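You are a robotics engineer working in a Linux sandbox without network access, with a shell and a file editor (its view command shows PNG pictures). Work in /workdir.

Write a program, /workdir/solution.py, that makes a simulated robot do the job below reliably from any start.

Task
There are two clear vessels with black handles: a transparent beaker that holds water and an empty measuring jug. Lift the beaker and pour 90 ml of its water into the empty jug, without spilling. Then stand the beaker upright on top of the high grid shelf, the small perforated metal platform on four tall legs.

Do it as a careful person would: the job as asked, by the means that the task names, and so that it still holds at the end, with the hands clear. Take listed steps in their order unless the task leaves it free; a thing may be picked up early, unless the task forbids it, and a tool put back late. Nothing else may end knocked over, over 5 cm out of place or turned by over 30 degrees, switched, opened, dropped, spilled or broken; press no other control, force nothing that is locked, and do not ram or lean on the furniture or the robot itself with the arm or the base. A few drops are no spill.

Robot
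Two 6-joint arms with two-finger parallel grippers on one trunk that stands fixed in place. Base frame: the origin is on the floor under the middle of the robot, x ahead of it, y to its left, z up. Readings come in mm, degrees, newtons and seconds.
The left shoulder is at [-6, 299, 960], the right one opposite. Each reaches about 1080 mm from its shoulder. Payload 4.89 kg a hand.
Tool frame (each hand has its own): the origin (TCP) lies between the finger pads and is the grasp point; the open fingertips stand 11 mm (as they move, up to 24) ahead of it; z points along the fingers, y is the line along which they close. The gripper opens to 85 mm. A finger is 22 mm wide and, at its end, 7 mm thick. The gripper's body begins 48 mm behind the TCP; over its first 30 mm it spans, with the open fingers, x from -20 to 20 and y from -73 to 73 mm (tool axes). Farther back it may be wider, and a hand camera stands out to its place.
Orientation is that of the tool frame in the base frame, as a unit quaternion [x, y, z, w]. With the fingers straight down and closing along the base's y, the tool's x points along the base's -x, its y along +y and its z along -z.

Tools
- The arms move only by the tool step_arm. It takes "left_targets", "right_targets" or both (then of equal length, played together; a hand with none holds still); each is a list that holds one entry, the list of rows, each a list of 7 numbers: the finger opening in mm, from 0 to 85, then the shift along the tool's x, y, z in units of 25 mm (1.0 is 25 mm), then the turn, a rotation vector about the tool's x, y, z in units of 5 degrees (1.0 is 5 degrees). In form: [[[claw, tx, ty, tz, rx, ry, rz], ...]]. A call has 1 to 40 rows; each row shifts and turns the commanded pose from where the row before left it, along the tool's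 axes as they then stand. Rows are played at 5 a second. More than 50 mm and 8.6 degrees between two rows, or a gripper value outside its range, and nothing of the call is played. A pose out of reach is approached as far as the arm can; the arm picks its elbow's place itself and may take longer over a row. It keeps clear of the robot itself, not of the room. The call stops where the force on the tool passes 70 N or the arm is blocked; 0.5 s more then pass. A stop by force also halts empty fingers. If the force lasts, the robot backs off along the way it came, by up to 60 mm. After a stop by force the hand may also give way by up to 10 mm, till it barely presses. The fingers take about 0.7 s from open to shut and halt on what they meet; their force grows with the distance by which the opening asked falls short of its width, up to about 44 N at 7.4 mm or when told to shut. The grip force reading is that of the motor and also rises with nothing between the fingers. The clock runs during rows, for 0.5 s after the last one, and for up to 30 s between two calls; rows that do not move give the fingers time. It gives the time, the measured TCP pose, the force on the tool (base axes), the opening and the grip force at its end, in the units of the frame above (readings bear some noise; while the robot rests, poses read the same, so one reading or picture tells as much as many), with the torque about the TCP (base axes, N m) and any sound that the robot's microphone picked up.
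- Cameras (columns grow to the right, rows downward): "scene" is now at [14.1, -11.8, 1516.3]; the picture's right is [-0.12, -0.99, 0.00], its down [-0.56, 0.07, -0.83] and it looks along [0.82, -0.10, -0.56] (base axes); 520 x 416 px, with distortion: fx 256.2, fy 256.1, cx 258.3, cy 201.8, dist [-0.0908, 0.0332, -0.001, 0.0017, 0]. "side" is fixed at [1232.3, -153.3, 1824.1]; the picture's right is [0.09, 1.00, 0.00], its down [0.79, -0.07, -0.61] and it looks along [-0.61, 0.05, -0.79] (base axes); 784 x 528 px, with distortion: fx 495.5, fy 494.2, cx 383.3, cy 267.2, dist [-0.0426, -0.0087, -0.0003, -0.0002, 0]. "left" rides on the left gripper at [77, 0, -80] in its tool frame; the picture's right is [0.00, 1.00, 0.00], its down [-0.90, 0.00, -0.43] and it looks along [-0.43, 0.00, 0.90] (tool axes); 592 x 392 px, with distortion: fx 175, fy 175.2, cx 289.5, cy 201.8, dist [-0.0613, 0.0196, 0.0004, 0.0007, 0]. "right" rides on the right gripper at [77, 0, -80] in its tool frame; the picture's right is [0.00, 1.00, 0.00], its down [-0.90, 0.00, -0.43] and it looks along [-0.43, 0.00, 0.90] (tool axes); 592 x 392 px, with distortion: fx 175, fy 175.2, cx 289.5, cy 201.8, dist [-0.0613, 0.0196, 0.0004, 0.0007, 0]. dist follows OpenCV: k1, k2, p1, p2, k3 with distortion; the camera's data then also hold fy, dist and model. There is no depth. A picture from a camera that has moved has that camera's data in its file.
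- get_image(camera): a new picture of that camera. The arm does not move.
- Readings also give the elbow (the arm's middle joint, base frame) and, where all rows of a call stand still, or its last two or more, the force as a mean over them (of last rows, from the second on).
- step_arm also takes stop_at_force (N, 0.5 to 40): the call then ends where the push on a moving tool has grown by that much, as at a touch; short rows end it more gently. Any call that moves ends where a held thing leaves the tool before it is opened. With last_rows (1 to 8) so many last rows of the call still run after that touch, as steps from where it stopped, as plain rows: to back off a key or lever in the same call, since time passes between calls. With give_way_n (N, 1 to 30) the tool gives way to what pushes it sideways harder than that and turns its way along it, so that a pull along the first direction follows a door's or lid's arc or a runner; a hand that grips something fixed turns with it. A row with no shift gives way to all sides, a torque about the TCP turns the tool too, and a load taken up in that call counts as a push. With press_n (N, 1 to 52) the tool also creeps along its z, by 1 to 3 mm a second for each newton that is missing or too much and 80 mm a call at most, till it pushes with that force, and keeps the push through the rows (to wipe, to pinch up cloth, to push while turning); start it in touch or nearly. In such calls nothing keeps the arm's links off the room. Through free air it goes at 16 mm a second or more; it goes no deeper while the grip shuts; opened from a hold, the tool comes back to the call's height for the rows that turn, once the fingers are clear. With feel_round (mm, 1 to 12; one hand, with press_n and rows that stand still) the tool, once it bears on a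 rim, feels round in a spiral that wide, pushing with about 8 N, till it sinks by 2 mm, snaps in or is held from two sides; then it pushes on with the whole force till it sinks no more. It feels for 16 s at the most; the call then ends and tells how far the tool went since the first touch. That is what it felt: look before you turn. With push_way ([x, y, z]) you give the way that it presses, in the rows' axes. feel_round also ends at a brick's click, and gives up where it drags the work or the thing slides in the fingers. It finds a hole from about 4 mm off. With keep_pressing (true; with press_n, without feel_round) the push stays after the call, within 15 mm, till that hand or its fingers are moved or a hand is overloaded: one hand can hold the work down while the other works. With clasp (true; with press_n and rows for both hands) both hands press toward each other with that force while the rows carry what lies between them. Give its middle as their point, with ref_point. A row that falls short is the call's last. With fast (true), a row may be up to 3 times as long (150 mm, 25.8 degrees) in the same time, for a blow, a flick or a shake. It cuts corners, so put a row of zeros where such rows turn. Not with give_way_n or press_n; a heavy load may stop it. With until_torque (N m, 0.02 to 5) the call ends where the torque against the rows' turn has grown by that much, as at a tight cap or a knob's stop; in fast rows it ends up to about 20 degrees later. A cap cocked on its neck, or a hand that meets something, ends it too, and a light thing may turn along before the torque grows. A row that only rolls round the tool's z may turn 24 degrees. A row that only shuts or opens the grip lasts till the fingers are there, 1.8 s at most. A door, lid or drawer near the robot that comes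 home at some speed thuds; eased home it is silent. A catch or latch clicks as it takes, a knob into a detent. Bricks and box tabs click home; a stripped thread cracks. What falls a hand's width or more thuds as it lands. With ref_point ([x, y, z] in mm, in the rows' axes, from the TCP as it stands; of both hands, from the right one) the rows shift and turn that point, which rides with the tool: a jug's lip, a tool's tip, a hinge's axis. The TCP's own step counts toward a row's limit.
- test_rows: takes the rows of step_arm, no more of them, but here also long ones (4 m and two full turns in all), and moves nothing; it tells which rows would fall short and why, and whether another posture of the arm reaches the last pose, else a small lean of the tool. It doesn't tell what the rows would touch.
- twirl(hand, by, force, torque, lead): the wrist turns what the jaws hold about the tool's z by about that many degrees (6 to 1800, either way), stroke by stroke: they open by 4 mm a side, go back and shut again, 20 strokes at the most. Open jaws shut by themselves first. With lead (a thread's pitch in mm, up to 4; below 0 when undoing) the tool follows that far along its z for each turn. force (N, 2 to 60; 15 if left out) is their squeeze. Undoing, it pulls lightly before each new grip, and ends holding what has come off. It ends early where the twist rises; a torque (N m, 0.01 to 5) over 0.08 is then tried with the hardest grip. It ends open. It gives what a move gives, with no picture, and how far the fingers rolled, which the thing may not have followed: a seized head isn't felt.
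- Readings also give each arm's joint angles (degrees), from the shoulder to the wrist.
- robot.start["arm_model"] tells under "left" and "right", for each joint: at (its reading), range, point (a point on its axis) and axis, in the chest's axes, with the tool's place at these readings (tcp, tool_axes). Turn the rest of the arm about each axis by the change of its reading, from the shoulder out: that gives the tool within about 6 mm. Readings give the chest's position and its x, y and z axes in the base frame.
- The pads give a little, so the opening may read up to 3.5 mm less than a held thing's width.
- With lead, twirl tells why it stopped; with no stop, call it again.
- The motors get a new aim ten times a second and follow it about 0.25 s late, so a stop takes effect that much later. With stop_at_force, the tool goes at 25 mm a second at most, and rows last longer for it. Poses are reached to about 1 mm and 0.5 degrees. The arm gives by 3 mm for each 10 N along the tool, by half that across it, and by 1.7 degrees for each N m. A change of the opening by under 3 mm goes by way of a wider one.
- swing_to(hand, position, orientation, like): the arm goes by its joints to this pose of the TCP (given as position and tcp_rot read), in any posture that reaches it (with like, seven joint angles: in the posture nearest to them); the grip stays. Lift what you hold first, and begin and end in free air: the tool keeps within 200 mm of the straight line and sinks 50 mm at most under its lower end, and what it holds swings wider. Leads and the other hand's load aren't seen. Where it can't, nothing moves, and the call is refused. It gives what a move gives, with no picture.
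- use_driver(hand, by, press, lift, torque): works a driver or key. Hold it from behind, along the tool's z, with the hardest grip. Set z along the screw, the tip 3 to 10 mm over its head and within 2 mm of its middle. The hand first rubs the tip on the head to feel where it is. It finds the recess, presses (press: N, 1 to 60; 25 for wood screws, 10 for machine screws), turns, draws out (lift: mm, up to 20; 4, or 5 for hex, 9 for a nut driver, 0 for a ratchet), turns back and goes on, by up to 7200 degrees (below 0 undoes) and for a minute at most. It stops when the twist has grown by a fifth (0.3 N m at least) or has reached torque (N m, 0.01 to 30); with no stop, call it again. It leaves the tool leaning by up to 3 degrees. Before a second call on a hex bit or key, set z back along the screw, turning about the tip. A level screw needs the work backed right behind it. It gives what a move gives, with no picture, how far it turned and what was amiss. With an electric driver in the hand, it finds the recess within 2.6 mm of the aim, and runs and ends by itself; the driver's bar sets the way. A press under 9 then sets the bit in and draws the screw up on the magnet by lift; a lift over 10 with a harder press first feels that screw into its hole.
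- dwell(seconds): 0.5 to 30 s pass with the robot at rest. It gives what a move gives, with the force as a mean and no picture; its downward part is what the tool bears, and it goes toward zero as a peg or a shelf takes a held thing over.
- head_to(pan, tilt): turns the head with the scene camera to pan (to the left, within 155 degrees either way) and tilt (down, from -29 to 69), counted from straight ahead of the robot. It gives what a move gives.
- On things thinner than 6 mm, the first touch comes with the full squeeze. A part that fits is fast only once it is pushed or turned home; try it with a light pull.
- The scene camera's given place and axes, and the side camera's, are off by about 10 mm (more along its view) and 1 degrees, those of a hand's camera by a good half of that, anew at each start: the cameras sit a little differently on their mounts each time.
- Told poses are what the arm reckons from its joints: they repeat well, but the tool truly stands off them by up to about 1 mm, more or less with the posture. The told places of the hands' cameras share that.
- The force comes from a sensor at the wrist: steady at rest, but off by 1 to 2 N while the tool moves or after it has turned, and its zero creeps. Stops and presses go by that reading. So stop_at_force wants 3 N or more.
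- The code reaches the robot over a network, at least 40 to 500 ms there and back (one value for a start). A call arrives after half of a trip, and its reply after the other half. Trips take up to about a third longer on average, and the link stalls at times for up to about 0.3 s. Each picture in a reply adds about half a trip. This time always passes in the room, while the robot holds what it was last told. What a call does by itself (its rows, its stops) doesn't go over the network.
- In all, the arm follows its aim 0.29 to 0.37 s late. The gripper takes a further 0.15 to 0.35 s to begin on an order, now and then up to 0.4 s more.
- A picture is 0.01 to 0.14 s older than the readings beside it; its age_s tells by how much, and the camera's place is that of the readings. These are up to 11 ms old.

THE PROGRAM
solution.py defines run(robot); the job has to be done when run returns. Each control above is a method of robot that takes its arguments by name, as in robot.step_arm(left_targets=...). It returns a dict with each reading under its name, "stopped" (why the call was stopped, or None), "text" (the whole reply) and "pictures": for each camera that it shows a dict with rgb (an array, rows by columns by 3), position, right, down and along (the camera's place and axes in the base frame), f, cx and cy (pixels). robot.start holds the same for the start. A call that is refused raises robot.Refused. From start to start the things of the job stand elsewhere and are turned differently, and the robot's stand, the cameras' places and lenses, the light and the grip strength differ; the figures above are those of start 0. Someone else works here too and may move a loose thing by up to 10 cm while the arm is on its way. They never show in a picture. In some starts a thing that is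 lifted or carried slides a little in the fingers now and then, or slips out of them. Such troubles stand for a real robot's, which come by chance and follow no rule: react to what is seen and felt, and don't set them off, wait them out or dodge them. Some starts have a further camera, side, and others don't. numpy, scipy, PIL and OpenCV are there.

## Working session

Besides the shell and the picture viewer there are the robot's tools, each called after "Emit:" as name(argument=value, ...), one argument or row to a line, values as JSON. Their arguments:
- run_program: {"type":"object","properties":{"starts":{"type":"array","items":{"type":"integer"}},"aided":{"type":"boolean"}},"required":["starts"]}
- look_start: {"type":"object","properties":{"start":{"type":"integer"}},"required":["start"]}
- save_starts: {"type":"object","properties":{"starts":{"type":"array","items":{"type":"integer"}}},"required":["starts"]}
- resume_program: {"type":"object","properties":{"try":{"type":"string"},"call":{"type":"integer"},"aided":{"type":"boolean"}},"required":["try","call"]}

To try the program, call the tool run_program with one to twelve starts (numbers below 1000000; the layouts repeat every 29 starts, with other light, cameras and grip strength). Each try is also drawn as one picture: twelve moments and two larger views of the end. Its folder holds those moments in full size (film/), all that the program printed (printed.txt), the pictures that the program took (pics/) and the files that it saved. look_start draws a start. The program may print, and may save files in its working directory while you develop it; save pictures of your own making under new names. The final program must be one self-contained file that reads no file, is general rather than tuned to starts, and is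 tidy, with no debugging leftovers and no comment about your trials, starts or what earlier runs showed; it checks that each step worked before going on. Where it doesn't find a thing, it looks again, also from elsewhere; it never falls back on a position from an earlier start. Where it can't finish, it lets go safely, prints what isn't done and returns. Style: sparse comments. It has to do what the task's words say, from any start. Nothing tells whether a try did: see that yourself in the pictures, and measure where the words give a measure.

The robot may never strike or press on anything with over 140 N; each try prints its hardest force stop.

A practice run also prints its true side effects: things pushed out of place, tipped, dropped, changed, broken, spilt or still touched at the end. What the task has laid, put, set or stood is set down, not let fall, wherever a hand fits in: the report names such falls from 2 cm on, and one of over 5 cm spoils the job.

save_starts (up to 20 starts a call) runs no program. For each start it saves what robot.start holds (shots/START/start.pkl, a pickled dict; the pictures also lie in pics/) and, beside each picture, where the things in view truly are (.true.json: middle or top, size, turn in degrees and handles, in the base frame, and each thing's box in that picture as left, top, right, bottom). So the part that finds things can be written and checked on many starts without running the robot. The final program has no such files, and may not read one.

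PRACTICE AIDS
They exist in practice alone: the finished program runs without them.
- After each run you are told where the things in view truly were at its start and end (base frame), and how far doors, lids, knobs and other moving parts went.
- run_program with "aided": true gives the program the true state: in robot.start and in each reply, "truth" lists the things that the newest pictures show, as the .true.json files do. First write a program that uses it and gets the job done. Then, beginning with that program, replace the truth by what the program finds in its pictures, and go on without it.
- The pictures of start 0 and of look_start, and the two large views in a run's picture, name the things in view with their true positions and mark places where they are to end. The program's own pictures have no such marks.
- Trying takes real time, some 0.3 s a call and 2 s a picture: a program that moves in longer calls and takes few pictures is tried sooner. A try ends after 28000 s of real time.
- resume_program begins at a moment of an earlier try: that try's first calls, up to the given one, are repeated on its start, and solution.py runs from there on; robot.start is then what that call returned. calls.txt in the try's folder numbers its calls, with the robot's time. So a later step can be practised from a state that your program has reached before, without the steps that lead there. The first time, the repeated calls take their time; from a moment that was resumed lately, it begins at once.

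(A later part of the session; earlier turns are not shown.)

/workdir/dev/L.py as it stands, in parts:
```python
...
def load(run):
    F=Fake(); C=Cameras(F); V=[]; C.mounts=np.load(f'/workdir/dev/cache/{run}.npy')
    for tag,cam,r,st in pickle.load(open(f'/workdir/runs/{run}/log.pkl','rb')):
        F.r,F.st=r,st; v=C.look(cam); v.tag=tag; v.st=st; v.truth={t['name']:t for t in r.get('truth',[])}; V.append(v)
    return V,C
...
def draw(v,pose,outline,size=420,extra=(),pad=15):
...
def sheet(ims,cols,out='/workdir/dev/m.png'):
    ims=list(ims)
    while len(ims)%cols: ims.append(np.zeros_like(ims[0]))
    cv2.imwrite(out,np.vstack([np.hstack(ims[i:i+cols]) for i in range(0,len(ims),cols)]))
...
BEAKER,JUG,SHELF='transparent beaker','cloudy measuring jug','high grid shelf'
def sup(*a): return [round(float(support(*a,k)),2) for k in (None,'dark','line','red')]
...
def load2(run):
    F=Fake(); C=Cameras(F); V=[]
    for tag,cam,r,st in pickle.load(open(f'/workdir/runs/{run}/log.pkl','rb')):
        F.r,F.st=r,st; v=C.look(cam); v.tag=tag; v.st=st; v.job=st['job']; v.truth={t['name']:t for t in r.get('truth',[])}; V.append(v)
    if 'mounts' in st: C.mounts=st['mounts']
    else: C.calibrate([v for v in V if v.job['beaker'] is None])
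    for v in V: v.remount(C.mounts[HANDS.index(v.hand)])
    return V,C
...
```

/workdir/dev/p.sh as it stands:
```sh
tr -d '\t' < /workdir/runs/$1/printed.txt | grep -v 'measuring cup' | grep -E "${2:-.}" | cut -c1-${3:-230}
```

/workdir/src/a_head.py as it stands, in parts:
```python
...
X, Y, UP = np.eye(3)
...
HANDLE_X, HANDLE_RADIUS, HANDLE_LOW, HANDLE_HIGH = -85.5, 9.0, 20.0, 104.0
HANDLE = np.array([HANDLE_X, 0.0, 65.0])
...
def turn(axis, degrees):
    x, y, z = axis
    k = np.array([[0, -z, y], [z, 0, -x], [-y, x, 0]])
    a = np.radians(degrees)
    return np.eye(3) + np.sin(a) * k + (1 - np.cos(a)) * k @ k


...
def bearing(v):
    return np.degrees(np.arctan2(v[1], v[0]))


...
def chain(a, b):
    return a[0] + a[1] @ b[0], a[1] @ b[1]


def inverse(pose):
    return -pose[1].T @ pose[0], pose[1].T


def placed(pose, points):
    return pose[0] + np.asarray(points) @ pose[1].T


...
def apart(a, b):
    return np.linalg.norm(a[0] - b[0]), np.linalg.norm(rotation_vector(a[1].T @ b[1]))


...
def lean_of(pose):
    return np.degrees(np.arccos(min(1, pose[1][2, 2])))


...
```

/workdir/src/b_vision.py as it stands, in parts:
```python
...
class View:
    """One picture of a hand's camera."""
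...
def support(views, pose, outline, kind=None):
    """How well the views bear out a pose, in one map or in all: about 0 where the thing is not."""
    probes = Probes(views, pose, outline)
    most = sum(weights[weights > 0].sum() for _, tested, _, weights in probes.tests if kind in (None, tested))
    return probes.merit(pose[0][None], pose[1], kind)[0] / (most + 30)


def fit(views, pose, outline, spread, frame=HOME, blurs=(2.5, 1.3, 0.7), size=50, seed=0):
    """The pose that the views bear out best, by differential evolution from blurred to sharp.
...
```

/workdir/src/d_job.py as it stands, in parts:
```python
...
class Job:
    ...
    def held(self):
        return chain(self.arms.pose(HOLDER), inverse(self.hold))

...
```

```bash
cd /workdir && for r in 007_start0 007_start13 007_start3 008_start7 008_start27 008_start28 008_start46 008_start53; do echo == $r; sh dev/p.sh $r 'find_held|reckon' 300 | sed -E 's/find_held.*lean ([0-9.]+)>.*(tilt [0-9]+)/lean \1 \2/' ; done
```

```text
== 007_start0
83s #24 lean 0.2 tilt 0 inhand [-0.5 -0.3  5.4] moved [0.99, 0.77] w 17.6
90s #25 lean 0.3 tilt 0 inhand [-0.9 -0.5  4.3] moved [0.81, 0.69] w 17.6
100s #26 lean 0.2 tilt 0 inhand [-0.1 -0.3  5. ] moved [0.21, 0.35] w 17.6
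125s #32 lean 0.6 tilt 0 inhand [-0.7 -0.   5.2] moved [1.00, 0.54] w 17.6
125s #33 reckon[, peak 0.14 444.0ml, None, False] -> None poured 0.0 at_most 239.6
130s #34 lean 24.9 tilt 25 inhand [-0.3 -0.1  5.2] moved [0.90, 0.49] w 17.6
130s #35 reckon[, peak 0.15 458.0ml, None, False] -> None poured 0.0 at_most 239.6
134s #36 lean 39.1 tilt 39 inhand [-0.8  0.1  5.2] moved [1.03, 0.51] w 17.6
134s #37 reckon[, peak 0.15 444.0ml, None, False] -> None poured 0.0 at_most 239.6
146s #38 lean 43.2 tilt 43 inhand [-0.8 -0.1  5.5] moved [1.05, 0.45] w 17.6
146s #39 reckon[, peak 0.14 444.0ml, 194.88, False] -> None poured 0.0 at_most 194.9
158s #40 lean 47.3 tilt 47 inhand [-0.5 -0.3  5.3] moved [1.04, 0.60] w 17.6
158s #41 reckon[, peak 0.14 459.5ml, 151.76, False] -> None poured 0.0 at_most 151.8
169s #42 lean 52.2 tilt 52 inhand [-0.5  0.   5.3] moved [1.47, 0.71] w 17.6
169s #43 reckon[, peak 0.77 45.7ml, 111.05, False] -> None poured 45.7 at_most 111.0
181s #44 lean 54.7 tilt 54 inhand [-1.1 -0.4  5.2] moved [1.06, 0.38] w 17.6
181s #45 reckon[, peak 0.83 72.3ml, 79.30, False] -> None poured 72.3 at_most 79.3
192s #46 lean 57.2 tilt 57 inhand [-0.7 -0.1  5.1] moved [0.76, 0.26] w 17.6
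192s #47 reckon[, peak 0.82 87.0ml, 62.07, False] -> None poured 87.0 at_most 62.1
204s #48 lean 57.7 tilt 57 inhand [-0.6 -0.2  5.3] moved [0.63, 0.33] w 17.6
204s #49 reckon[, peak 0.83 87.0ml, 62.07, False] -> None poured 87.0 at_most 62.1
216s #50 lean 57.4 tilt 57 inhand [-0.5  0.1  5.1] moved [0.46, 0.30] w 17.6
216s #51 reckon[, peak 0.82 93.9ml, 59.25, False] -> None poured 93.9 at_most 59.2
242s #55 lean 0.6 tilt 1 inhand [-0.3 -0.2  5. ] moved [1.20, 0.49] w 17.6
257s #56 lean 0.4 tilt 0 inhand [-0.4  0.1  5.8] moved [1.25, 0.91] w 17.6
261s #57 lean 0.4 tilt 0 inhand [-0.6 -0.1  6.4] moved [0.48, 0.28] w 17.6
269s #58 lean 0.3 tilt 0 inhand [-0.4  0.   6. ] moved [0.31, 0.20] w 17.6
== 007_start13
87s #24 lean 0.1 tilt 0 inhand [-0.3  0.8  5.4] moved [0.35, 0.70] w 17.7
94s #25 lean 0.3 tilt 0 inhand [-0.1  1.   5.5] moved [0.43, 0.73] w 17.7
103s #26 lean 2.1 tilt 2 inhand [-0.4  0.9  6.3] moved [1.88, 1.95] w 17.7
131s #31 lean 0.1 tilt 0 inhand [0.1 0.7 7.2] moved [0.94, 0.17] w 17.7
160s #36 lean 0.2 tilt 0 inhand [0.7 1.1 8.3] moved [2.41, 0.15] w 17.7
187s #42 lean 0.3 tilt 0 inhand [1.5 0.9 9.7] moved [1.53, 0.18] w 17.7
187s #43 reckon[, peak 0.42 458.0ml, None, False] -> None poured 0.0 at_most 238.3
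192s #44 lean 25.0 tilt 25 inhand [1.2 1.4 8.7] moved [1.38, 0.42] w 17.7
192s #45 reckon[, peak 0.42 456.4ml, None, False] -> None poured 0.0 at_most 238.3
196s #46 lean 39.2 tilt 39 inhand [1.4 1.2 8.7] moved [1.40, 0.46] w 17.7
196s #47 reckon[, peak 0.39 458.0ml, None, False] -> None poured 0.0 at_most 238.3
208s #48 lean 43.0 tilt 43 inhand [1.3 1.1 8.3] moved [1.29, 0.48] w 17.7
208s #49 reckon[, peak 0.39 456.4ml, 192.64, False] -> None poured 0.0 at_most 192.6
221s #50 lean 47.5 tilt 47 inhand [1.3 0.9 9.5] moved [0.60, 0.36] w 17.7
221s #51 reckon[, peak 0.41 456.4ml, 148.45, False] -> None poured 0.0 at_most 148.5
233s #52 lean 52.5 tilt 52 inhand [0.9 0.9 9.2] moved [0.98, 0.65] w 17.7
233s #53 reckon[, peak 0.78 49.0ml, 107.30, False] -> None poured 49.0 at_most 107.3
245s #54 lean 55.7 tilt 55 inhand [0.8 1.2 8.7] moved [1.41, 0.67] w 17.7
245s #55 reckon[, peak 0.81 73.4ml, 81.44, False] -> None poured 73.4 at_most 81.4
257s #56 lean 57.3 tilt 57 inhand [0.7 1.1 9. ] moved [1.14, 0.75] w 17.7
257s #57 reckon[, peak 0.74 88.2ml, 65.50, False] -> None poured 88.2 at_most 65.5
285s #61 lean 0.6 tilt 1 inhand [1.3 0.9 9.6] moved [0.75, 0.29] w 17.7
299s #62 lean 8.7 tilt 9 inhand [ 2.2  1.2 11.7] moved [10.67, 8.57] w 17.7
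303s #63 lean 0.3 tilt 0 inhand [ 1.6  1.2 13.1] moved [1.04, 0.89] w 17.7
312s #64 lean 0.4 tilt 0 inhand [ 2.9  1.5 11.7] moved [1.52, 0.60] w 17.7
== 007_start3
94s #28 lean 10.2 tilt 10 inhand [12.6  0.8 11.1] moved [28.94, 11.24] w 17.6
102s #29 lean 3.0 tilt 3 inhand [14.3  1.  11.5] moved [3.56, 3.84] w 17.6
112s #30 lean 2.6 tilt 2 inhand [14.1  0.1 10.6] moved [3.06, 2.86] w 17.2
138s #36 lean 2.2 tilt 2 inhand [14.7  0.4 10.8] moved [2.64, 2.09] w 17.2
138s #37 reckon[, peak 0.23 472.0ml, None, False] -> None poured 0.0 at_most 238.3
143s #38 lean 25.6 tilt 25 inhand [14.6  0.4 11.4] moved [0.75, 0.11] w 17.2
143s #39 reckon[, peak 0.19 472.0ml, None, False] -> None poured 0.0 at_most 238.3
148s #40 lean 39.0 tilt 38 inhand [14.1  0.5 11.5] moved [0.48, 0.48] w 17.2
148s #41 reckon[, peak 0.20 473.6ml, None, False] -> None poured 0.0 at_most 238.3
160s #42 lean 44.1 tilt 44 inhand [14.9  0.4 11.9] moved [3.35, 2.51] w 17.6
160s #43 reckon[, peak 0.20 472.0ml, 192.59, True] -> None poured 0.0 at_most 238.3
163s #44 lean 38.6 tilt 38 inhand [14.9  0.1 11.9] moved [0.88, 0.58] w 17.6
163s #45 reckon[, peak 0.21 473.6ml, None, False] -> None poured 0.0 at_most 238.3
175s #46 lean 44.6 tilt 44 inhand [17.4  0.2 12.7] moved [6.40, 3.89] w 17.6
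175s #47 reckon[, peak 0.22 473.6ml, 194.22, True] -> None poured 0.0 at_most 238.3
178s #48 lean 38.8 tilt 38 inhand [17.1  0.4 12.9] moved [0.34, 0.28] w 17.6
178s #49 reckon[, peak 0.20 473.6ml, None, False] -> None poured 0.0 at_most 238.3
191s #50 lean 42.9 tilt 42 inhand [17.2  0.7 13. ] moved [0.51, 0.48] w 17.6
191s #51 reckon[, peak 0.21 473.6ml, 195.89, False] -> None poured 0.0 at_most 195.9
202s #52 lean 47.0 tilt 47 inhand [17.1  0.6 13.2] moved [0.68, 0.08] w 17.6
202s #53 reckon[, peak 0.22 472.0ml, 153.85, False] -> None poured 0.0 at_most 153.8
214s #54 lean 51.7 tilt 51 inhand [16.9  0.3 12.4] moved [0.57, 0.29] w 17.6
214s #55 reckon[, peak 0.69 37.0ml, 112.30, False] -> None poured 37.0 at_most 112.3
227s #56 lean 56.8 tilt 56 inhand [19.3  0.1 16.4] moved [4.03, 1.59] w 17.6
227s #57 reckon[, peak 0.73 80.2ml, 72.22, True] -> None poured 80.2 at_most 69.1
230s #58 lean 56.0 tilt 56 inhand [19.5  0.6 16.2] moved [0.49, 0.17] w 17.6
230s #59 reckon[, peak 0.73 80.2ml, None, False] -> None poured 80.2 at_most 69.1
241s #60 lean 57.8 tilt 57 inhand [19.8  0.3 16.1] moved [0.37, 0.19] w 17.6
241s #61 reckon[, peak 0.74 88.2ml, 62.02, False] -> None poured 88.2 at_most 62.0
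261s #62 lean 4.2 tilt 4 inhand [22.6  0.8 17.5] moved [7.12, 4.20] w 17.6
== 008_start7
89s #24 lean 0.2 tilt 0 red 0.30 tcp [-5.2 -0.7 68.9] psi 64 pitch 42.0 moved [0.46, 0.76] w 17.7
97s #25 lean 14.9 tilt 15 red 0.33 tcp [-5.3 -0.1 68.5] psi 63 pitch 41.9 moved [0.44, 0.65] w 17.7
108s #26 lean 18.3 tilt 18 red 0.27 tcp [-6.1 -0.4 68.6] psi 62 pitch 38.8 moved [2.94, 3.14] w 17.7
133s #32 lean 19.8 tilt 20 red 0.27 tcp [-6.5 -0.5 68.4] psi 62 pitch 38.7 moved [0.07, 0.22] w 17.7
133s #33 reckon[, peak 0.24 444.0ml, None, False] -> None poured 0.0 at_most 167.0
138s #34 lean 45.3 tilt 45 red 0.25 tcp [-6.6 -0.1 69.6] psi 62 pitch 38.7 moved [1.35, 0.24] w 17.7
138s #35 reckon[, peak 0.21 442.5ml, None, False] -> None poured 0.0 at_most 167.0
151s #36 lean 51.2 tilt 51 red 0.27 tcp [-6.5 -0.1 68.9] psi 63 pitch 38.8 moved [0.60, 0.34] w 17.7
151s #37 reckon[, peak 0.61 42.4ml, 113.76, False] -> None poured 42.4 at_most 113.8
163s #38 lean 55.4 tilt 55 red 0.26 tcp [-6.5 -0.  69. ] psi 63 pitch 38.7 moved [0.73, 0.19] w 17.7
163s #39 reckon[, peak 0.68 76.8ml, 78.45, False] -> None poured 76.8 at_most 78.5
175s #40 lean 57.0 tilt 57 red 0.27 tcp [-6.5 -0.2 69.1] psi 63 pitch 38.8 moved [0.66, 0.25] w 17.7
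175s #41 reckon[, peak 0.65 90.5ml, 67.24, False] -> None poured 90.5 at_most 67.2
199s #45 lean 17.8 tilt 18 red 0.29 tcp [-7.  -0.3 68.9] psi 62 pitch 35.7 moved [3.55, 3.15] w 17.7
214s #46 lean 17.3 tilt 17 red 0.32 tcp [-7.7 -0.  69.2] psi 62 pitch 33.7 moved [2.44, 2.01] w 17.7
219s #47 lean 0.2 tilt 0 red 0.27 tcp [-8.4 -0.6 69.8] psi 62 pitch 33.6 moved [0.51, 0.33] w 17.7
226s #48 lean 0.7 tilt 0 red 0.26 tcp [-8.1 -0.4 69.7] psi 62 pitch 33.7 moved [0.39, 0.22] w 17.7
== 008_start27
88s #24 lean 0.6 tilt 0 red 0.30 tcp [-4.8 -0.3 68.5] psi 63 pitch 41.7 moved [0.30, 0.61] w 17.7
96s #25 lean 14.8 tilt 15 red 0.31 tcp [-5.2 -0.2 68.4] psi 63 pitch 42.0 moved [0.53, 0.59] w 17.7
107s #26 lean 15.0 tilt 15 red 0.28 tcp [-5.2  0.2 68.5] psi 63 pitch 42.0 moved [1.21, 0.40] w 17.7
133s #32 lean 19.9 tilt 20 red 0.24 tcp [-5.4 -0.3 68.2] psi 63 pitch 41.8 moved [0.73, 0.53] w 17.7
133s #33 reckon[, peak 0.31 470.4ml, None, False] -> None poured 0.0 at_most 164.6
138s #34 lean 45.3 tilt 45 red 0.27 tcp [-5.   0.6 68.7] psi 63 pitch 41.6 moved [1.12, 0.48] w 17.7
138s #35 reckon[, peak 0.31 470.4ml, None, False] -> None poured 0.0 at_most 164.6
151s #36 lean 51.5 tilt 52 red 0.26 tcp [-6.2  0.3 68.9] psi 64 pitch 41.7 moved [1.53, 0.83] w 17.7
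151s #37 reckon[, peak 0.54 44.6ml, 110.09, False] -> None poured 44.6 at_most 110.1
163s #38 lean 55.8 tilt 56 red 0.25 tcp [-5.2  0.5 68.6] psi 63 pitch 41.4 moved [0.94, 0.54] w 17.7
163s #39 reckon[, peak 0.64 77.9ml, 77.35, False] -> None poured 77.9 at_most 77.4
176s #40 lean 57.2 tilt 57 red 0.26 tcp [-5.4  0.5 68.5] psi 63 pitch 41.6 moved [0.99, 0.52] w 17.7
176s #41 reckon[, peak 0.61 89.3ml, 65.96, False] -> None poured 89.3 at_most 66.0
199s #45 lean 15.2 tilt 15 red 0.29 tcp [-5.   0.2 69. ] psi 63 pitch 41.9 moved [0.93, 0.39] w 17.7
214s #46 lean 14.9 tilt 15 red 0.36 tcp [-5.2 -0.  68.4] psi 63 pitch 41.8 moved [0.75, 0.48] w 17.7
219s #47 lean 0.5 tilt 0 red 0.33 tcp [-6.1 -0.  69.6] psi 64 pitch 42.2 moved [1.71, 1.23] w 17.7
227s #48 lean 0.3 tilt 0 red 0.29 tcp [-4.9 -0.2 69.1] psi 63 pitch 42.0 moved [1.17, 0.68] w 17.7
== 008_start28
98s #24 lean 3.0 tilt 3 red 0.25 tcp [-4.9  1.2 68.7] psi 63 pitch 39.3 moved [3.91, 2.75] w 17.5
106s #25 lean 15.2 tilt 15 red 0.26 tcp [-4.5  1.  67.8] psi 63 pitch 39.0 moved [0.90, 0.51] w 17.5
116s #26 lean 17.6 tilt 18 red 0.26 tcp [-5.1  1.2 68.1] psi 62 pitch 37.1 moved [2.16, 2.36] w 17.5
143s #32 lean 19.9 tilt 20 red 0.26 tcp [-5.3  1.4 68. ] psi 62 pitch 37.0 moved [0.20, 0.21] w 17.5
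143s #33 reckon[, peak 0.32 484.6ml, None, False] -> None poured 0.0 at_most 164.6
148s #34 lean 45.3 tilt 45 red 0.19 tcp [-5.6  1.4 68.2] psi 62 pitch 37.1 moved [0.33, 0.19] w 17.5
148s #35 reckon[, peak 0.32 483.1ml, None, False] -> None poured 0.0 at_most 164.6
162s #36 lean 49.7 tilt 51 red 0.22 tcp [-6.2  0.5 70.7] psi 64 pitch 37.8 moved [1.79, 1.89] w 17.5
162s #37 reckon[, peak 0.68 44.6ml, 110.23, False] -> None poured 44.6 at_most 110.2
176s #38 lean 57.1 tilt 57 red 0.20 tcp [-5.7  1.  68. ] psi 62 pitch 37.2 moved [1.80, 1.83] w 17.5
176s #39 reckon[, peak 0.70 89.3ml, 75.49, False] -> None poured 89.3 at_most 75.5
200s #43 lean 19.3 tilt 19 red 0.28 tcp [-6.3  1.  68.1] psi 63 pitch 32.9 moved [5.73, 4.30] w 17.5
215s #44 lean 17.3 tilt 17 red 0.29 tcp [-7.   1.1 68.2] psi 62 pitch 30.7 moved [1.85, 2.29] w 17.5
221s #45 lean 0.6 tilt 0 red 0.24 tcp [-6.7  1.5 68.4] psi 62 pitch 30.2 moved [1.38, 0.66] w 17.5
228s #46 lean 0.5 tilt 0 red 0.24 tcp [-7.4  1.  69.4] psi 62 pitch 30.8 moved [0.89, 0.49] w 17.5
== 008_start46
85s #24 lean 0.3 tilt 0 red 0.24 tcp [-5.1  0.3 67.9] psi 64 pitch 36.6 moved [1.23, 0.72] w 17.5
92s #25 lean 15.0 tilt 15 red 0.27 tcp [-5.  -0.3 67.1] psi 63 pitch 36.7 moved [0.31, 0.80] w 17.5
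102s #26 lean 15.0 tilt 15 red 0.24 tcp [-5.1 -0.1 67. ] psi 63 pitch 36.6 moved [0.63, 0.49] w 17.5
124s #32 lean 20.4 tilt 20 red 0.21 tcp [-5.5  0.8 67.4] psi 63 pitch 36.5 moved [0.91, 0.79] w 17.5
124s #33 reckon[, peak 0.17 459.5ml, None, False] -> None poured 0.0 at_most 167.0
129s #34 lean 45.4 tilt 45 red 0.19 tcp [-5.2  0.3 66.9] psi 63 pitch 36.3 moved [0.53, 0.68] w 17.5
129s #35 reckon[, peak 0.17 459.5ml, None, False] -> None poured 0.0 at_most 167.0
141s #36 lean 51.1 tilt 51 red 0.17 tcp [-4.7  0.2 66.9] psi 63 pitch 36.7 moved [0.64, 0.41] w 17.5
141s #37 reckon[, peak 0.76 42.4ml, 112.38, False] -> None poured 41.4 at_most 112.4
152s #38 lean 55.8 tilt 56 red 0.21 tcp [-5.2  0.2 66.9] psi 63 pitch 36.4 moved [0.75, 0.71] w 17.5
152s #39 reckon[, peak 0.78 80.2ml, 72.73, False] -> None poured 80.2 at_most 72.7
164s #40 lean 57.4 tilt 57 red 0.21 tcp [-5.7  0.6 67.1] psi 63 pitch 36.3 moved [1.15, 0.76] w 17.5
164s #41 reckon[, peak 0.75 92.8ml, 61.60, False] -> None poured 92.8 at_most 61.6
185s #45 lean 15.0 tilt 15 red 0.26 tcp [-5.7  0.2 67.2] psi 63 pitch 36.5 moved [0.78, 0.69] w 17.5
198s #46 lean 15.1 tilt 15 red 0.30 tcp [-5.  0. 67.] psi 63 pitch 36.4 moved [0.26, 0.67] w 17.5
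204s #47 lean 0.2 tilt 0 red 0.23 tcp [-5.4 -0.3 68.2] psi 64 pitch 36.7 moved [0.62, 0.62] w 17.5
211s #48 lean 0.2 tilt 0 red 0.23 tcp [-5.4 -0.  68.2] psi 63 pitch 36.6 moved [0.83, 0.48] w 17.5
== 008_start53
85s #24 lean 0.3 tilt 0 red 0.28 tcp [-4.8 -0.5 68.1] psi 63 pitch 41.8 moved [1.14, 0.74] w 17.5
93s #25 lean 14.7 tilt 15 red 0.30 tcp [-4.8 -0.2 68.1] psi 63 pitch 42.4 moved [0.70, 0.56] w 17.5
103s #26 lean 19.0 tilt 19 red 0.26 tcp [-5.9 -0.1 67.8] psi 62 pitch 38.0 moved [4.69, 4.34] w 17.5
127s #32 lean 20.0 tilt 20 red 0.24 tcp [-6.1 -0.3 68.4] psi 62 pitch 37.8 moved [0.84, 0.18] w 17.5
127s #33 reckon[, peak 0.33 461.1ml, None, False] -> None poured 0.0 at_most 164.6
132s #34 lean 45.3 tilt 45 red 0.22 tcp [-5.8 -0.4 68.2] psi 62 pitch 38.0 moved [0.57, 0.20] w 17.5
132s #35 reckon[, peak 0.36 459.5ml, None, False] -> None poured 0.0 at_most 164.6
144s #36 lean 51.5 tilt 51 red 0.23 tcp [-5.6 -0.3 68.2] psi 62 pitch 37.6 moved [0.98, 0.34] w 17.5
144s #37 reckon[, peak 0.73 43.5ml, 110.57, False] -> None poured 42.4 at_most 110.6
156s #38 lean 56.1 tilt 56 red 0.27 tcp [-6.  -0.4 68.3] psi 62 pitch 37.7 moved [0.62, 0.23] w 17.5
156s #39 reckon[, peak 0.76 79.1ml, 75.54, False] -> None poured 79.1 at_most 75.5
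168s #40 lean 56.9 tilt 57 red 0.26 tcp [-5.5  0.  68.5] psi 62 pitch 37.9 moved [0.66, 0.19] w 17.5
168s #41 reckon[, peak 0.75 90.5ml, 66.79, False] -> None poured 89.3 at_most 66.8
191s #45 lean 18.8 tilt 19 red 0.28 tcp [-6.8 -0.4 68.6] psi 62 pitch 34.3 moved [5.15, 3.68] w 17.5
205s #46 lean 17.5 tilt 18 red 0.33 tcp [-7.6 -0.6 69. ] psi 62 pitch 31.7 moved [2.94, 2.57] w 17.5
210s #47 lean 0.2 tilt 0 red 0.25 tcp [-8.4 -0.6 69.8] psi 63 pitch 31.8 moved [0.77, 0.48] w 17.5
217s #48 lean 0.2 tilt 0 red 0.23 tcp [-8.3 -0.7 69.6] psi 62 pitch 31.7 moved [0.68, 0.39] w 17.5
```

```bash
cd /workdir && ls runs/008_start3 runs/008_start3/film && sed -n 45,80p runs/008_start3/calls.txt | cut -c1-250
```

```text
runs/008_start3:
calls.txt
film
film.png
log.pkl
pics
printed.txt
solution.py

runs/008_start3/film:
00_0s.png
01_6s.png
02_19s.png
03_26s.png
04_43s.png
05_50s.png
06_64s.png
07_70s.png
08_84s.png
09_91s.png
10_107s.png
11_110s.png
45 80.2 s get_image
46 83.9 s step_arm
47 87.8 s step_arm
48 87.9 s get_image
49 91.0 s step_arm
50 91.1 s get_image
51 94.2 s step_arm
52 94.3 s get_image
53 97.2 s step_arm
54 99.5 s step_arm
55 101.0 s step_arm
56 106.9 s step_arm
57 108.1 s step_arm
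58 109.6 s step_arm
```

```bash
cd /workdir/dev && cat > t5.py <<'E'
from L import *
V,C=load2('008_start3'); ims=[]
for v in V[23:27]:
    e=chain(v.tool,inverse(v.job['hold']))
    grip = HANDLE, turn(UP, bearing(e[1].T @ v.tool[1][:, 2]))
    R=[]
    for sag in (0,20,40):
        s=chain(chain(chain(e,grip),(-12*UP,turn(Y,sag))),inverse(grip))
        for seed in range(2):
            p=fit([v], s, vessel_outline, (14, 2, 22, 3, 15, 28), grip, (6, 4, 2.5, 1.3, 0.7), 110, seed)
            h=chain(inverse(p),v.tool); z=h[1][:,2]
            print(v.tag,sag,sup([v],p,vessel_outline),placed(p,[-12,0,55])-v.truth[BEAKER]['centre'],round(lean_of(p),1),v.truth[BEAKER]['tilt'],turn(UP,-bearing(z))@(h[0]-HANDLE_X*X),round(bearing(z)),round(-np.degrees(np.arcsin(z[2]))))
            R.append(p)
    p=max(R,key=lambda p:support([v],p,vessel_outline)); ims.append(draw(v,p,vessel_outline,600))
sheet(ims,2)
E
python3 t5.py
```

```text
23_check_hold 0 [0.28, 0.3, 0.0, 0.26] [-0.29 -0.25  0.19] 2.6 2 [-3.78 -0.74 67.67] 63 39
23_check_hold 0 [0.28, 0.3, 0.0, 0.26] [-0.3  -0.21  0.2 ] 2.6 2 [-3.73 -0.73 67.64] 63 39
23_check_hold 20 [0.18, 0.17, 0.0, 0.17] [-0.38  0.33 -0.2 ] 5.0 2 [-3.98 -0.94 65.02] 62 37
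23_check_hold 20 [0.18, 0.16, 0.0, 0.17] [-0.42  0.38 -0.13] 5.1 2 [-3.88 -0.92 64.85] 62 37
23_check_hold 40 [0.08, 0.3, 0.0, 0.03] [ -1.19   7.61 -10.05] 24.8 2 [ 1.82 -1.51 64.15] 58 17
23_check_hold 40 [0.08, 0.19, 0.0, 0.05] [ -2.03   8.89 -16.18] 28.0 2 [-0.17 -1.42 67.44] 58 14
24_check_hold 0 [0.08, 0.27, 0.0, 0.04] [  0.63 -13.78   9.97] 27.1 49 [-13.8   -0.13  78.46] 59 27
24_check_hold 0 [0.08, 0.27, 0.0, 0.04] [  0.6  -13.72   9.94] 27.2 49 [-13.86  -0.16  78.39] 59 27
24_check_hold 20 [0.21, 0.33, 0.0, 0.18] [ 0.57 -1.03  0.16] 48.7 49 [-9.31 -0.89 73.13] 49 5
24_check_hold 20 [0.21, 0.33, 0.0, 0.17] [ 0.62 -1.07  0.19] 48.7 49 [-9.32 -0.89 73.08] 49 5
24_check_hold 40 [0.21, 0.33, 0.0, 0.17] [ 0.58 -1.02  0.2 ] 48.6 49 [-9.25 -0.89 73.17] 49 5
24_check_hold 40 [0.21, 0.33, 0.0, 0.18] [ 0.59 -1.06  0.16] 48.6 49 [-9.31 -0.9  73.23] 49 5
25_check_hold 0 [0.09, 0.26, 0.0, 0.04] [  5.01 -14.9    7.72] 26.9 49 [-12.42  -0.08  78.82] 55 27
25_check_hold 0 [0.13, 0.28, 0.0, 0.08] [ 13.   -16.07   4.98] 28.6 49 [-12.52  -0.24  77.63] 48 25
25_check_hold 20 [0.22, 0.34, 0.0, 0.19] [ 0.07 -1.39 -0.34] 48.9 49 [-9.03 -0.65 73.52] 49 5
25_check_hold 20 [0.22, 0.34, 0.0, 0.19] [ 0.05 -1.35 -0.39] 49.0 49 [-9.11 -0.68 73.46] 50 5
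25_check_hold 40 [0.22, 0.34, 0.0, 0.19] [ 0.08 -1.38 -0.38] 48.9 49 [-9.11 -0.7  73.55] 50 5
25_check_hold 40 [0.22, 0.33, 0.0, 0.19] [ 0.08 -1.45 -0.38] 48.9 49 [-9.15 -0.66 73.51] 50 5
26_check_hold 0 [0.12, 0.25, 0.0, 0.07] [  9.66 -13.07   6.35] 29.9 49 [-9.15 -0.16 76.63] 48 24
26_check_hold 0 [0.12, 0.25, 0.0, 0.07] [  9.75 -12.93   6.38] 29.8 49 [-8.83 -0.12 76.71] 48 24
26_check_hold 20 [0.22, 0.31, 0.0, 0.19] [-0.63 -1.49 -0.38] 48.9 49 [-9.43 -0.85 73.54] 50 5
26_check_hold 20 [0.22, 0.3, 0.0, 0.19] [-0.66 -1.51 -0.44] 48.8 49 [-9.53 -0.88 73.64] 50 5
26_check_hold 40 [0.22, 0.3, 0.0, 0.19] [-0.6  -1.43 -0.36] 48.7 49 [-9.29 -0.87 73.74] 50 5
26_check_hold 40 [0.22, 0.3, 0.0, 0.19] [-0.64 -1.57 -0.45] 48.8 49 [-9.61 -0.89 73.61] 50 5
```

View /workdir/dev/m.png

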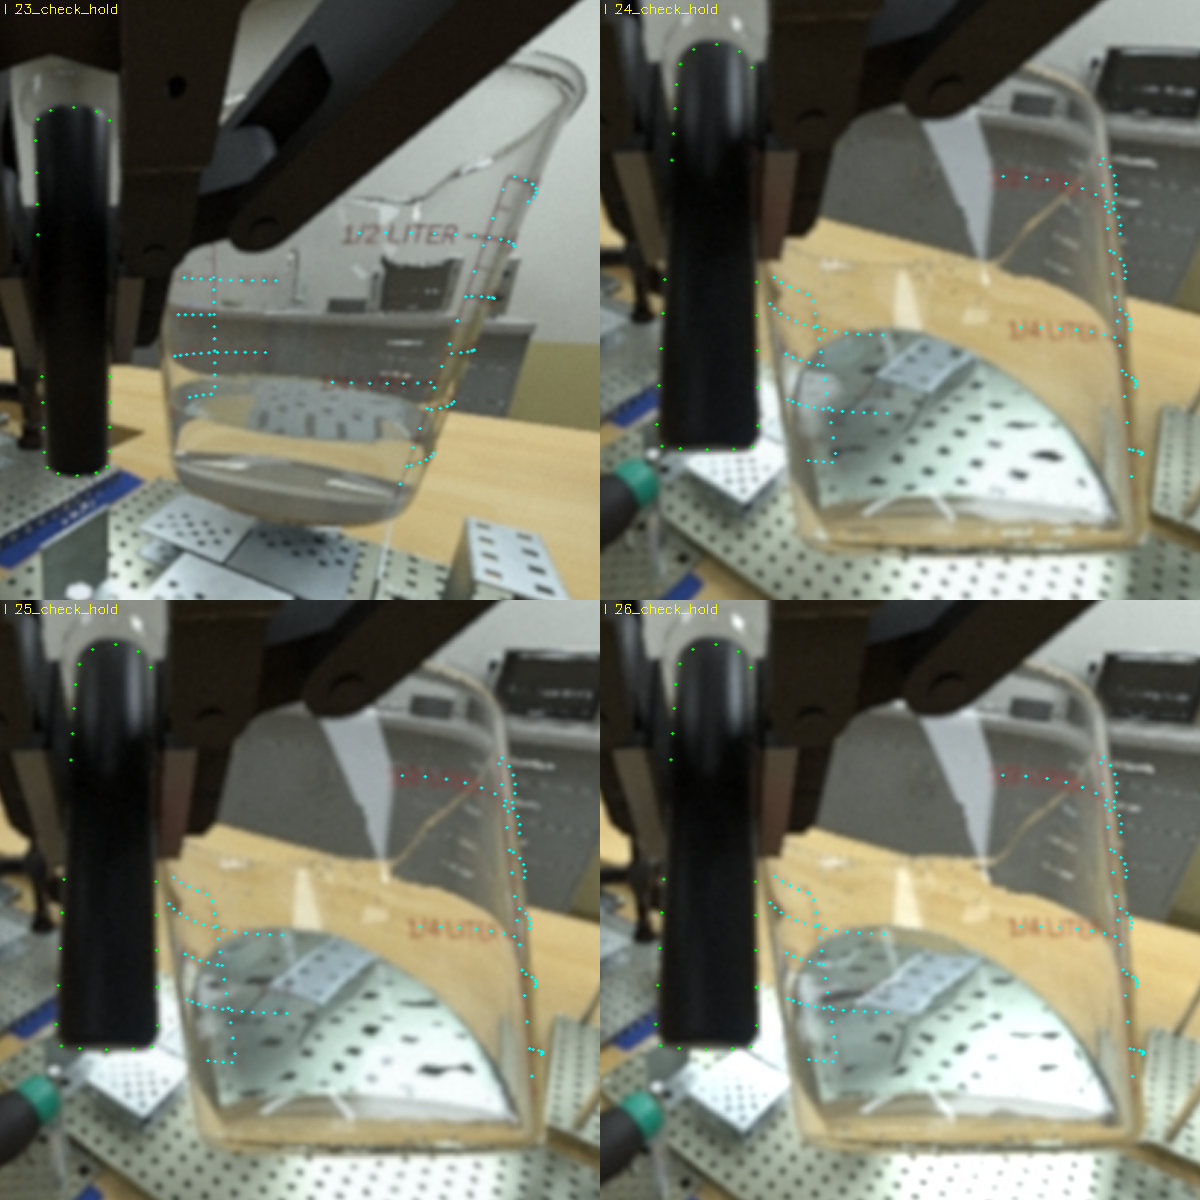

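```bash
cd /workdir/dev && cat > t6.py <<'E'
from L import *
D=pickle.load(open('cache/held.pkl','rb')); last=None
for run,d,p in D:
    h=chain(inverse(p),d['tool']); z=h[1][:,2]
    if last is None or last[0]!=run or apart(last[1],h)[0]>3 or apart(last[1],h)[1]>2:
        print(run,d['tag'],round(d['st']['t']) if 'st' in d else '',p[0].round(),'lean',round(lean_of(p)),turn(UP,-bearing(z))@(h[0]-HANDLE_X*X),'psi',round(bearing(z)),'pitch',round(-np.degrees(np.arcsin(z[2]))),'roll',round(np.degrees(np.arcsin(h[1][2,1])),1),d['width']); last=run,h
E
python3 t6.py; grep -il 'slid\|slip' ../runs/*/printed.txt
```

```text
007_start0 23_check_hold 83 [ 933. -190.  954.] lean 0 [-4.35  0.02 66.84] psi 64 pitch 37 roll -0.1 17.6
007_start3 27_check_hold 94 [ 919. -123.  932.] lean 10 [-2.85 -0.77 81.63] psi 68 pitch 32 roll -0.1 17.6
007_start3 28_check_hold 102 [ 878. -102. 1038.] lean 3 [-3.18 -1.08 83.05] psi 66 pitch 29 roll 0.1 17.6
007_start3 29_check_hold 112 [ 808.  439. 1047.] lean 3 [-3.41 -0.03 82.34] psi 64 pitch 26 roll -0.6 17.2
007_start3 35_check_hold 138 [777. 356. 999.] lean 2 [-3.73 -0.23 82.8 ] psi 64 pitch 24 roll -0.4 17.2
007_start3 41_check_hold 160 [796. 409. 998.] lean 44 [-5.37 -0.29 83.23] psi 65 pitch 22 roll -0.3 17.6
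007_start3 45_check_hold 175 [797. 411. 997.] lean 45 [-6.66  0.05 85.34] psi 64 pitch 18 roll -0.4 17.6
007_start3 55_check_hold 227 [ 801.  413. 1008.] lean 57 [-10.2    0.1   88.03] psi 65 pitch 16 roll -0.5 17.6
007_start13 23_check_hold 87 [ 935. -138.  951.] lean 0 [-4.09 -0.87 67.76] psi 64 pitch 42 roll -0.2 17.7
007_start13 51_check_hold 233 [ 836.  352. 1033.] lean 52 [-5.57 -0.93 68.31] psi 65 pitch 40 roll 0.1 17.7
007_start13 61_check_hold 299 [ 627. -340. 1094.] lean 9 [-6.62 -1.17 69.31] psi 63 pitch 31 roll -0.2 17.7
006_start0 held 30 [ 938. -194.  893.] lean 0 [-6.    0.64 66.59] psi 65 pitch 42 roll 0.8 17.6
006_start1 held 32 [937. -93. 891.] lean 0 [-6.27  0.17 68.67] psi 65 pitch 42 roll 0.4 17.6
006_start3 held 29 [ 938. -143.  890.] lean 0 [-6.19  0.73 68.22] psi 64 pitch 42 roll -0.2 17.6
006_start3 lift 32 [ 905. -117.  921.] lean 12 [-5.99  1.29 84.57] psi 78 pitch 31 roll -0.0 17.6
006_start3 t44 60 [747. 430. 996.] lean 49 [-7.67  1.18 88.4 ] psi 79 pitch 35 roll -0.3 17.6
006_start3 p58 68 [ 747.  420. 1011.] lean 63 [-11.97   1.2   91.42] psi 78 pitch 31 roll -0.4 17.6
006_start3 up0 114 [727. 347. 956.] lean 15 [-13.67   1.15  93.46] psi 79 pitch 27 roll -0.1 17.6
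006_start3 above 139 [ 598. -319. 1059.] lean 20 [-14.63   0.99  93.67] psi 79 pitch 22 roll -0.2 17.6
006_start3 down 142 [ 595. -322. 1049.] lean 13 [-14.36   0.98  94.01] psi 86 pitch 27 roll 1.1 18.0
006_start5 held 38 [ 937. -192.  890.] lean 0 [-5.27  0.14 68.62] psi 64 pitch 42 roll -0.4 17.5
006_start5 lift 41 [ 932. -187.  937.] lean 4 [-6.38  0.22 68.67] psi 64 pitch 38 roll -0.4 17.5
006_start11 held 32 [ 938. -191.  891.] lean 0 [-4.35 -1.63 67.9 ] psi 65 pitch 42 roll -0.2 17.5
006_start13 held 32 [ 938. -142.  891.] lean 0 [-4.4  -0.87 68.46] psi 65 pitch 42 roll -0.1 17.7
006_start13 lift 35 [ 932. -135.  918.] lean 3 [-3.49 -0.81 87.49] psi 63 pitch 39 roll -0.1 17.7
```

View /workdir/runs/008_start3/film/08_84s.png

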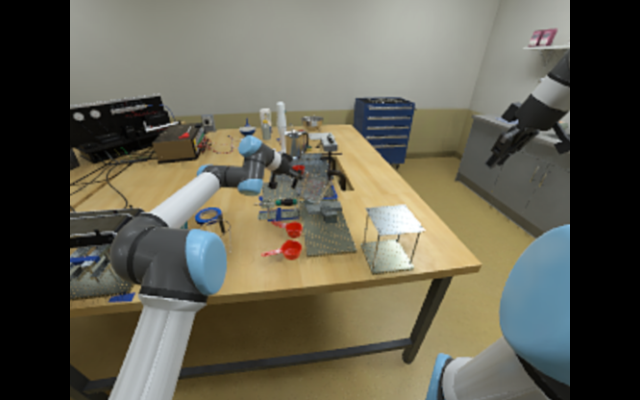

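```bash
cd /workdir/dev && cat > t7.py <<'E'
from L import *
D=[]
for run in ['007_start0','007_start13','007_start3']+['008_start%d'%s for s in (3,7,27,28,46,53)]:
    V,C=load2(run)
    for v in V:
        if 'check_hold' in v.tag:
            D.append((run,{k:x for k,x in v.__dict__.items() if k not in('features','evidence')}))
pickle.dump(D,open('cache/seq.pkl','wb')); print(len(D))
for run,d in D:
    if run not in('008_start28','008_start46'): continue
    v=View.__new__(View); v.__dict__.update(d); v.maps={}
    e=chain(v.tool,inverse(v.job['hold'])); grip = HANDLE, turn(UP, bearing(e[1].T @ v.tool[1][:, 2]))
    a=fit([v],e,vessel_outline,[.7]*6,grip,(.7,),30)
    b=fit([v],e,vessel_outline,(3,1.5,3,2,6,3),grip,(2.5,1.3,.7,.7),80)
    print(run,v.tag,[ (round(float(support([v],p,vessel_outline)),3),np.round(apart(p,e),1).tolist(),round(float(lean_of(p)),1)) for p in (e,a,b)],v.truth[BEAKER]['tilt'])
E
python3 t7.py
```

```text
114
008_start28 23_check_hold [(0.041, [0.0, 0.0], 0.3), (0.115, [1.7, 0.6], 0.6), (0.258, [4.0, 2.7], 3.0)] 3
008_start28 24_check_hold [(0.266, [0.0, 0.0], 14.8), (0.279, [0.5, 0.2], 15.0), (0.278, [0.9, 0.5], 15.2)] 15
008_start28 25_check_hold [(0.113, [0.0, 0.0], 15.4), (0.235, [1.3, 0.8], 16.1), (0.297, [2.2, 2.4], 17.7)] 18
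008_start28 31_check_hold [(0.281, [0.0, 0.0], 19.8), (0.286, [0.2, 0.2], 19.9), (0.286, [0.3, 0.2], 19.9)] 20
008_start28 33_check_hold [(0.213, [0.0, 0.0], 45.2), (0.217, [0.3, 0.2], 45.2), (0.218, [0.3, 0.1], 45.2)] 45
008_start28 35_check_hold [(0.206, [0.0, 0.0], 51.4), (0.213, [0.2, 0.4], 51.6), (0.215, [0.2, 0.4], 51.5)] 51
008_start28 37_check_hold [(0.21, [0.0, 0.0], 55.3), (0.224, [0.7, 0.7], 55.9), (0.234, [1.8, 1.8], 57.0)] 57
008_start28 42_check_hold [(0.135, [0.0, 0.0], 15.0), (0.154, [1.4, 0.6], 14.4), (0.318, [5.7, 4.3], 19.2)] 19
008_start28 43_check_hold [(0.113, [0.0, 0.0], 15.1), (0.225, [1.5, 1.0], 15.8), (0.3, [1.9, 2.4], 17.3)] 17
008_start28 44_check_hold [(0.188, [0.0, 0.0], 0.2), (0.249, [1.3, 0.5], 0.4), (0.25, [1.4, 0.6], 0.5)] 0
008_start28 45_check_hold [(0.224, [0.0, 0.0], 0.2), (0.25, [0.8, 0.4], 0.2), (0.251, [0.9, 0.5], 0.4)] 0
008_start46 23_check_hold [(0.214, [0.0, 0.0], 0.4), (0.265, [1.1, 0.6], 0.4), (0.266, [1.2, 0.7], 0.3)] 0
008_start46 24_check_hold [(0.273, [0.0, 0.0], 15.0), (0.302, [0.2, 0.7], 14.9), (0.303, [0.2, 0.8], 14.9)] 15
008_start46 25_check_hold [(0.249, [0.0, 0.0], 14.9), (0.281, [0.8, 0.4], 15.0), (0.279, [0.7, 0.4], 15.0)] 15
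008_start46 31_check_hold [(0.184, [0.0, 0.0], 19.9), (0.245, [0.7, 0.8], 20.5), (0.251, [0.8, 0.9], 20.5)] 20
008_start46 33_check_hold [(0.195, [0.0, 0.0], 44.9), (0.224, [0.9, 0.6], 45.3), (0.226, [0.5, 0.7], 45.4)] 45
008_start46 35_check_hold [(0.181, [0.0, 0.0], 50.9), (0.218, [0.7, 0.5], 51.0), (0.216, [0.7, 0.4], 51.1)] 51
008_start46 37_check_hold [(0.202, [0.0, 0.0], 55.5), (0.24, [0.8, 0.4], 55.7), (0.24, [0.8, 0.7], 55.9)] 56
008_start46 39_check_hold [(0.199, [0.0, 0.0], 57.2), (0.236, [0.8, 0.5], 57.5), (0.241, [1.1, 0.8], 57.4)] 57
008_start46 44_check_hold [(0.265, [0.0, 0.0], 14.8), (0.295, [0.5, 0.4], 15.0), (0.303, [0.8, 0.7], 15.1)] 15
008_start46 45_check_hold [(0.302, [0.0, 0.0], 14.8), (0.319, [0.2, 0.6], 15.1), (0.32, [0.3, 0.7], 15.1)] 15
008_start46 46_check_hold [(0.233, [0.0, 0.0], 0.3), (0.242, [0.3, 0.4], 0.3), (0.245, [0.6, 0.6], 0.2)] 0
008_start46 47_check_hold [(0.23, [0.0, 0.0], 0.2), (0.249, [0.7, 0.2], 0.2), (0.251, [0.9, 0.5], 0.2)] 0
```

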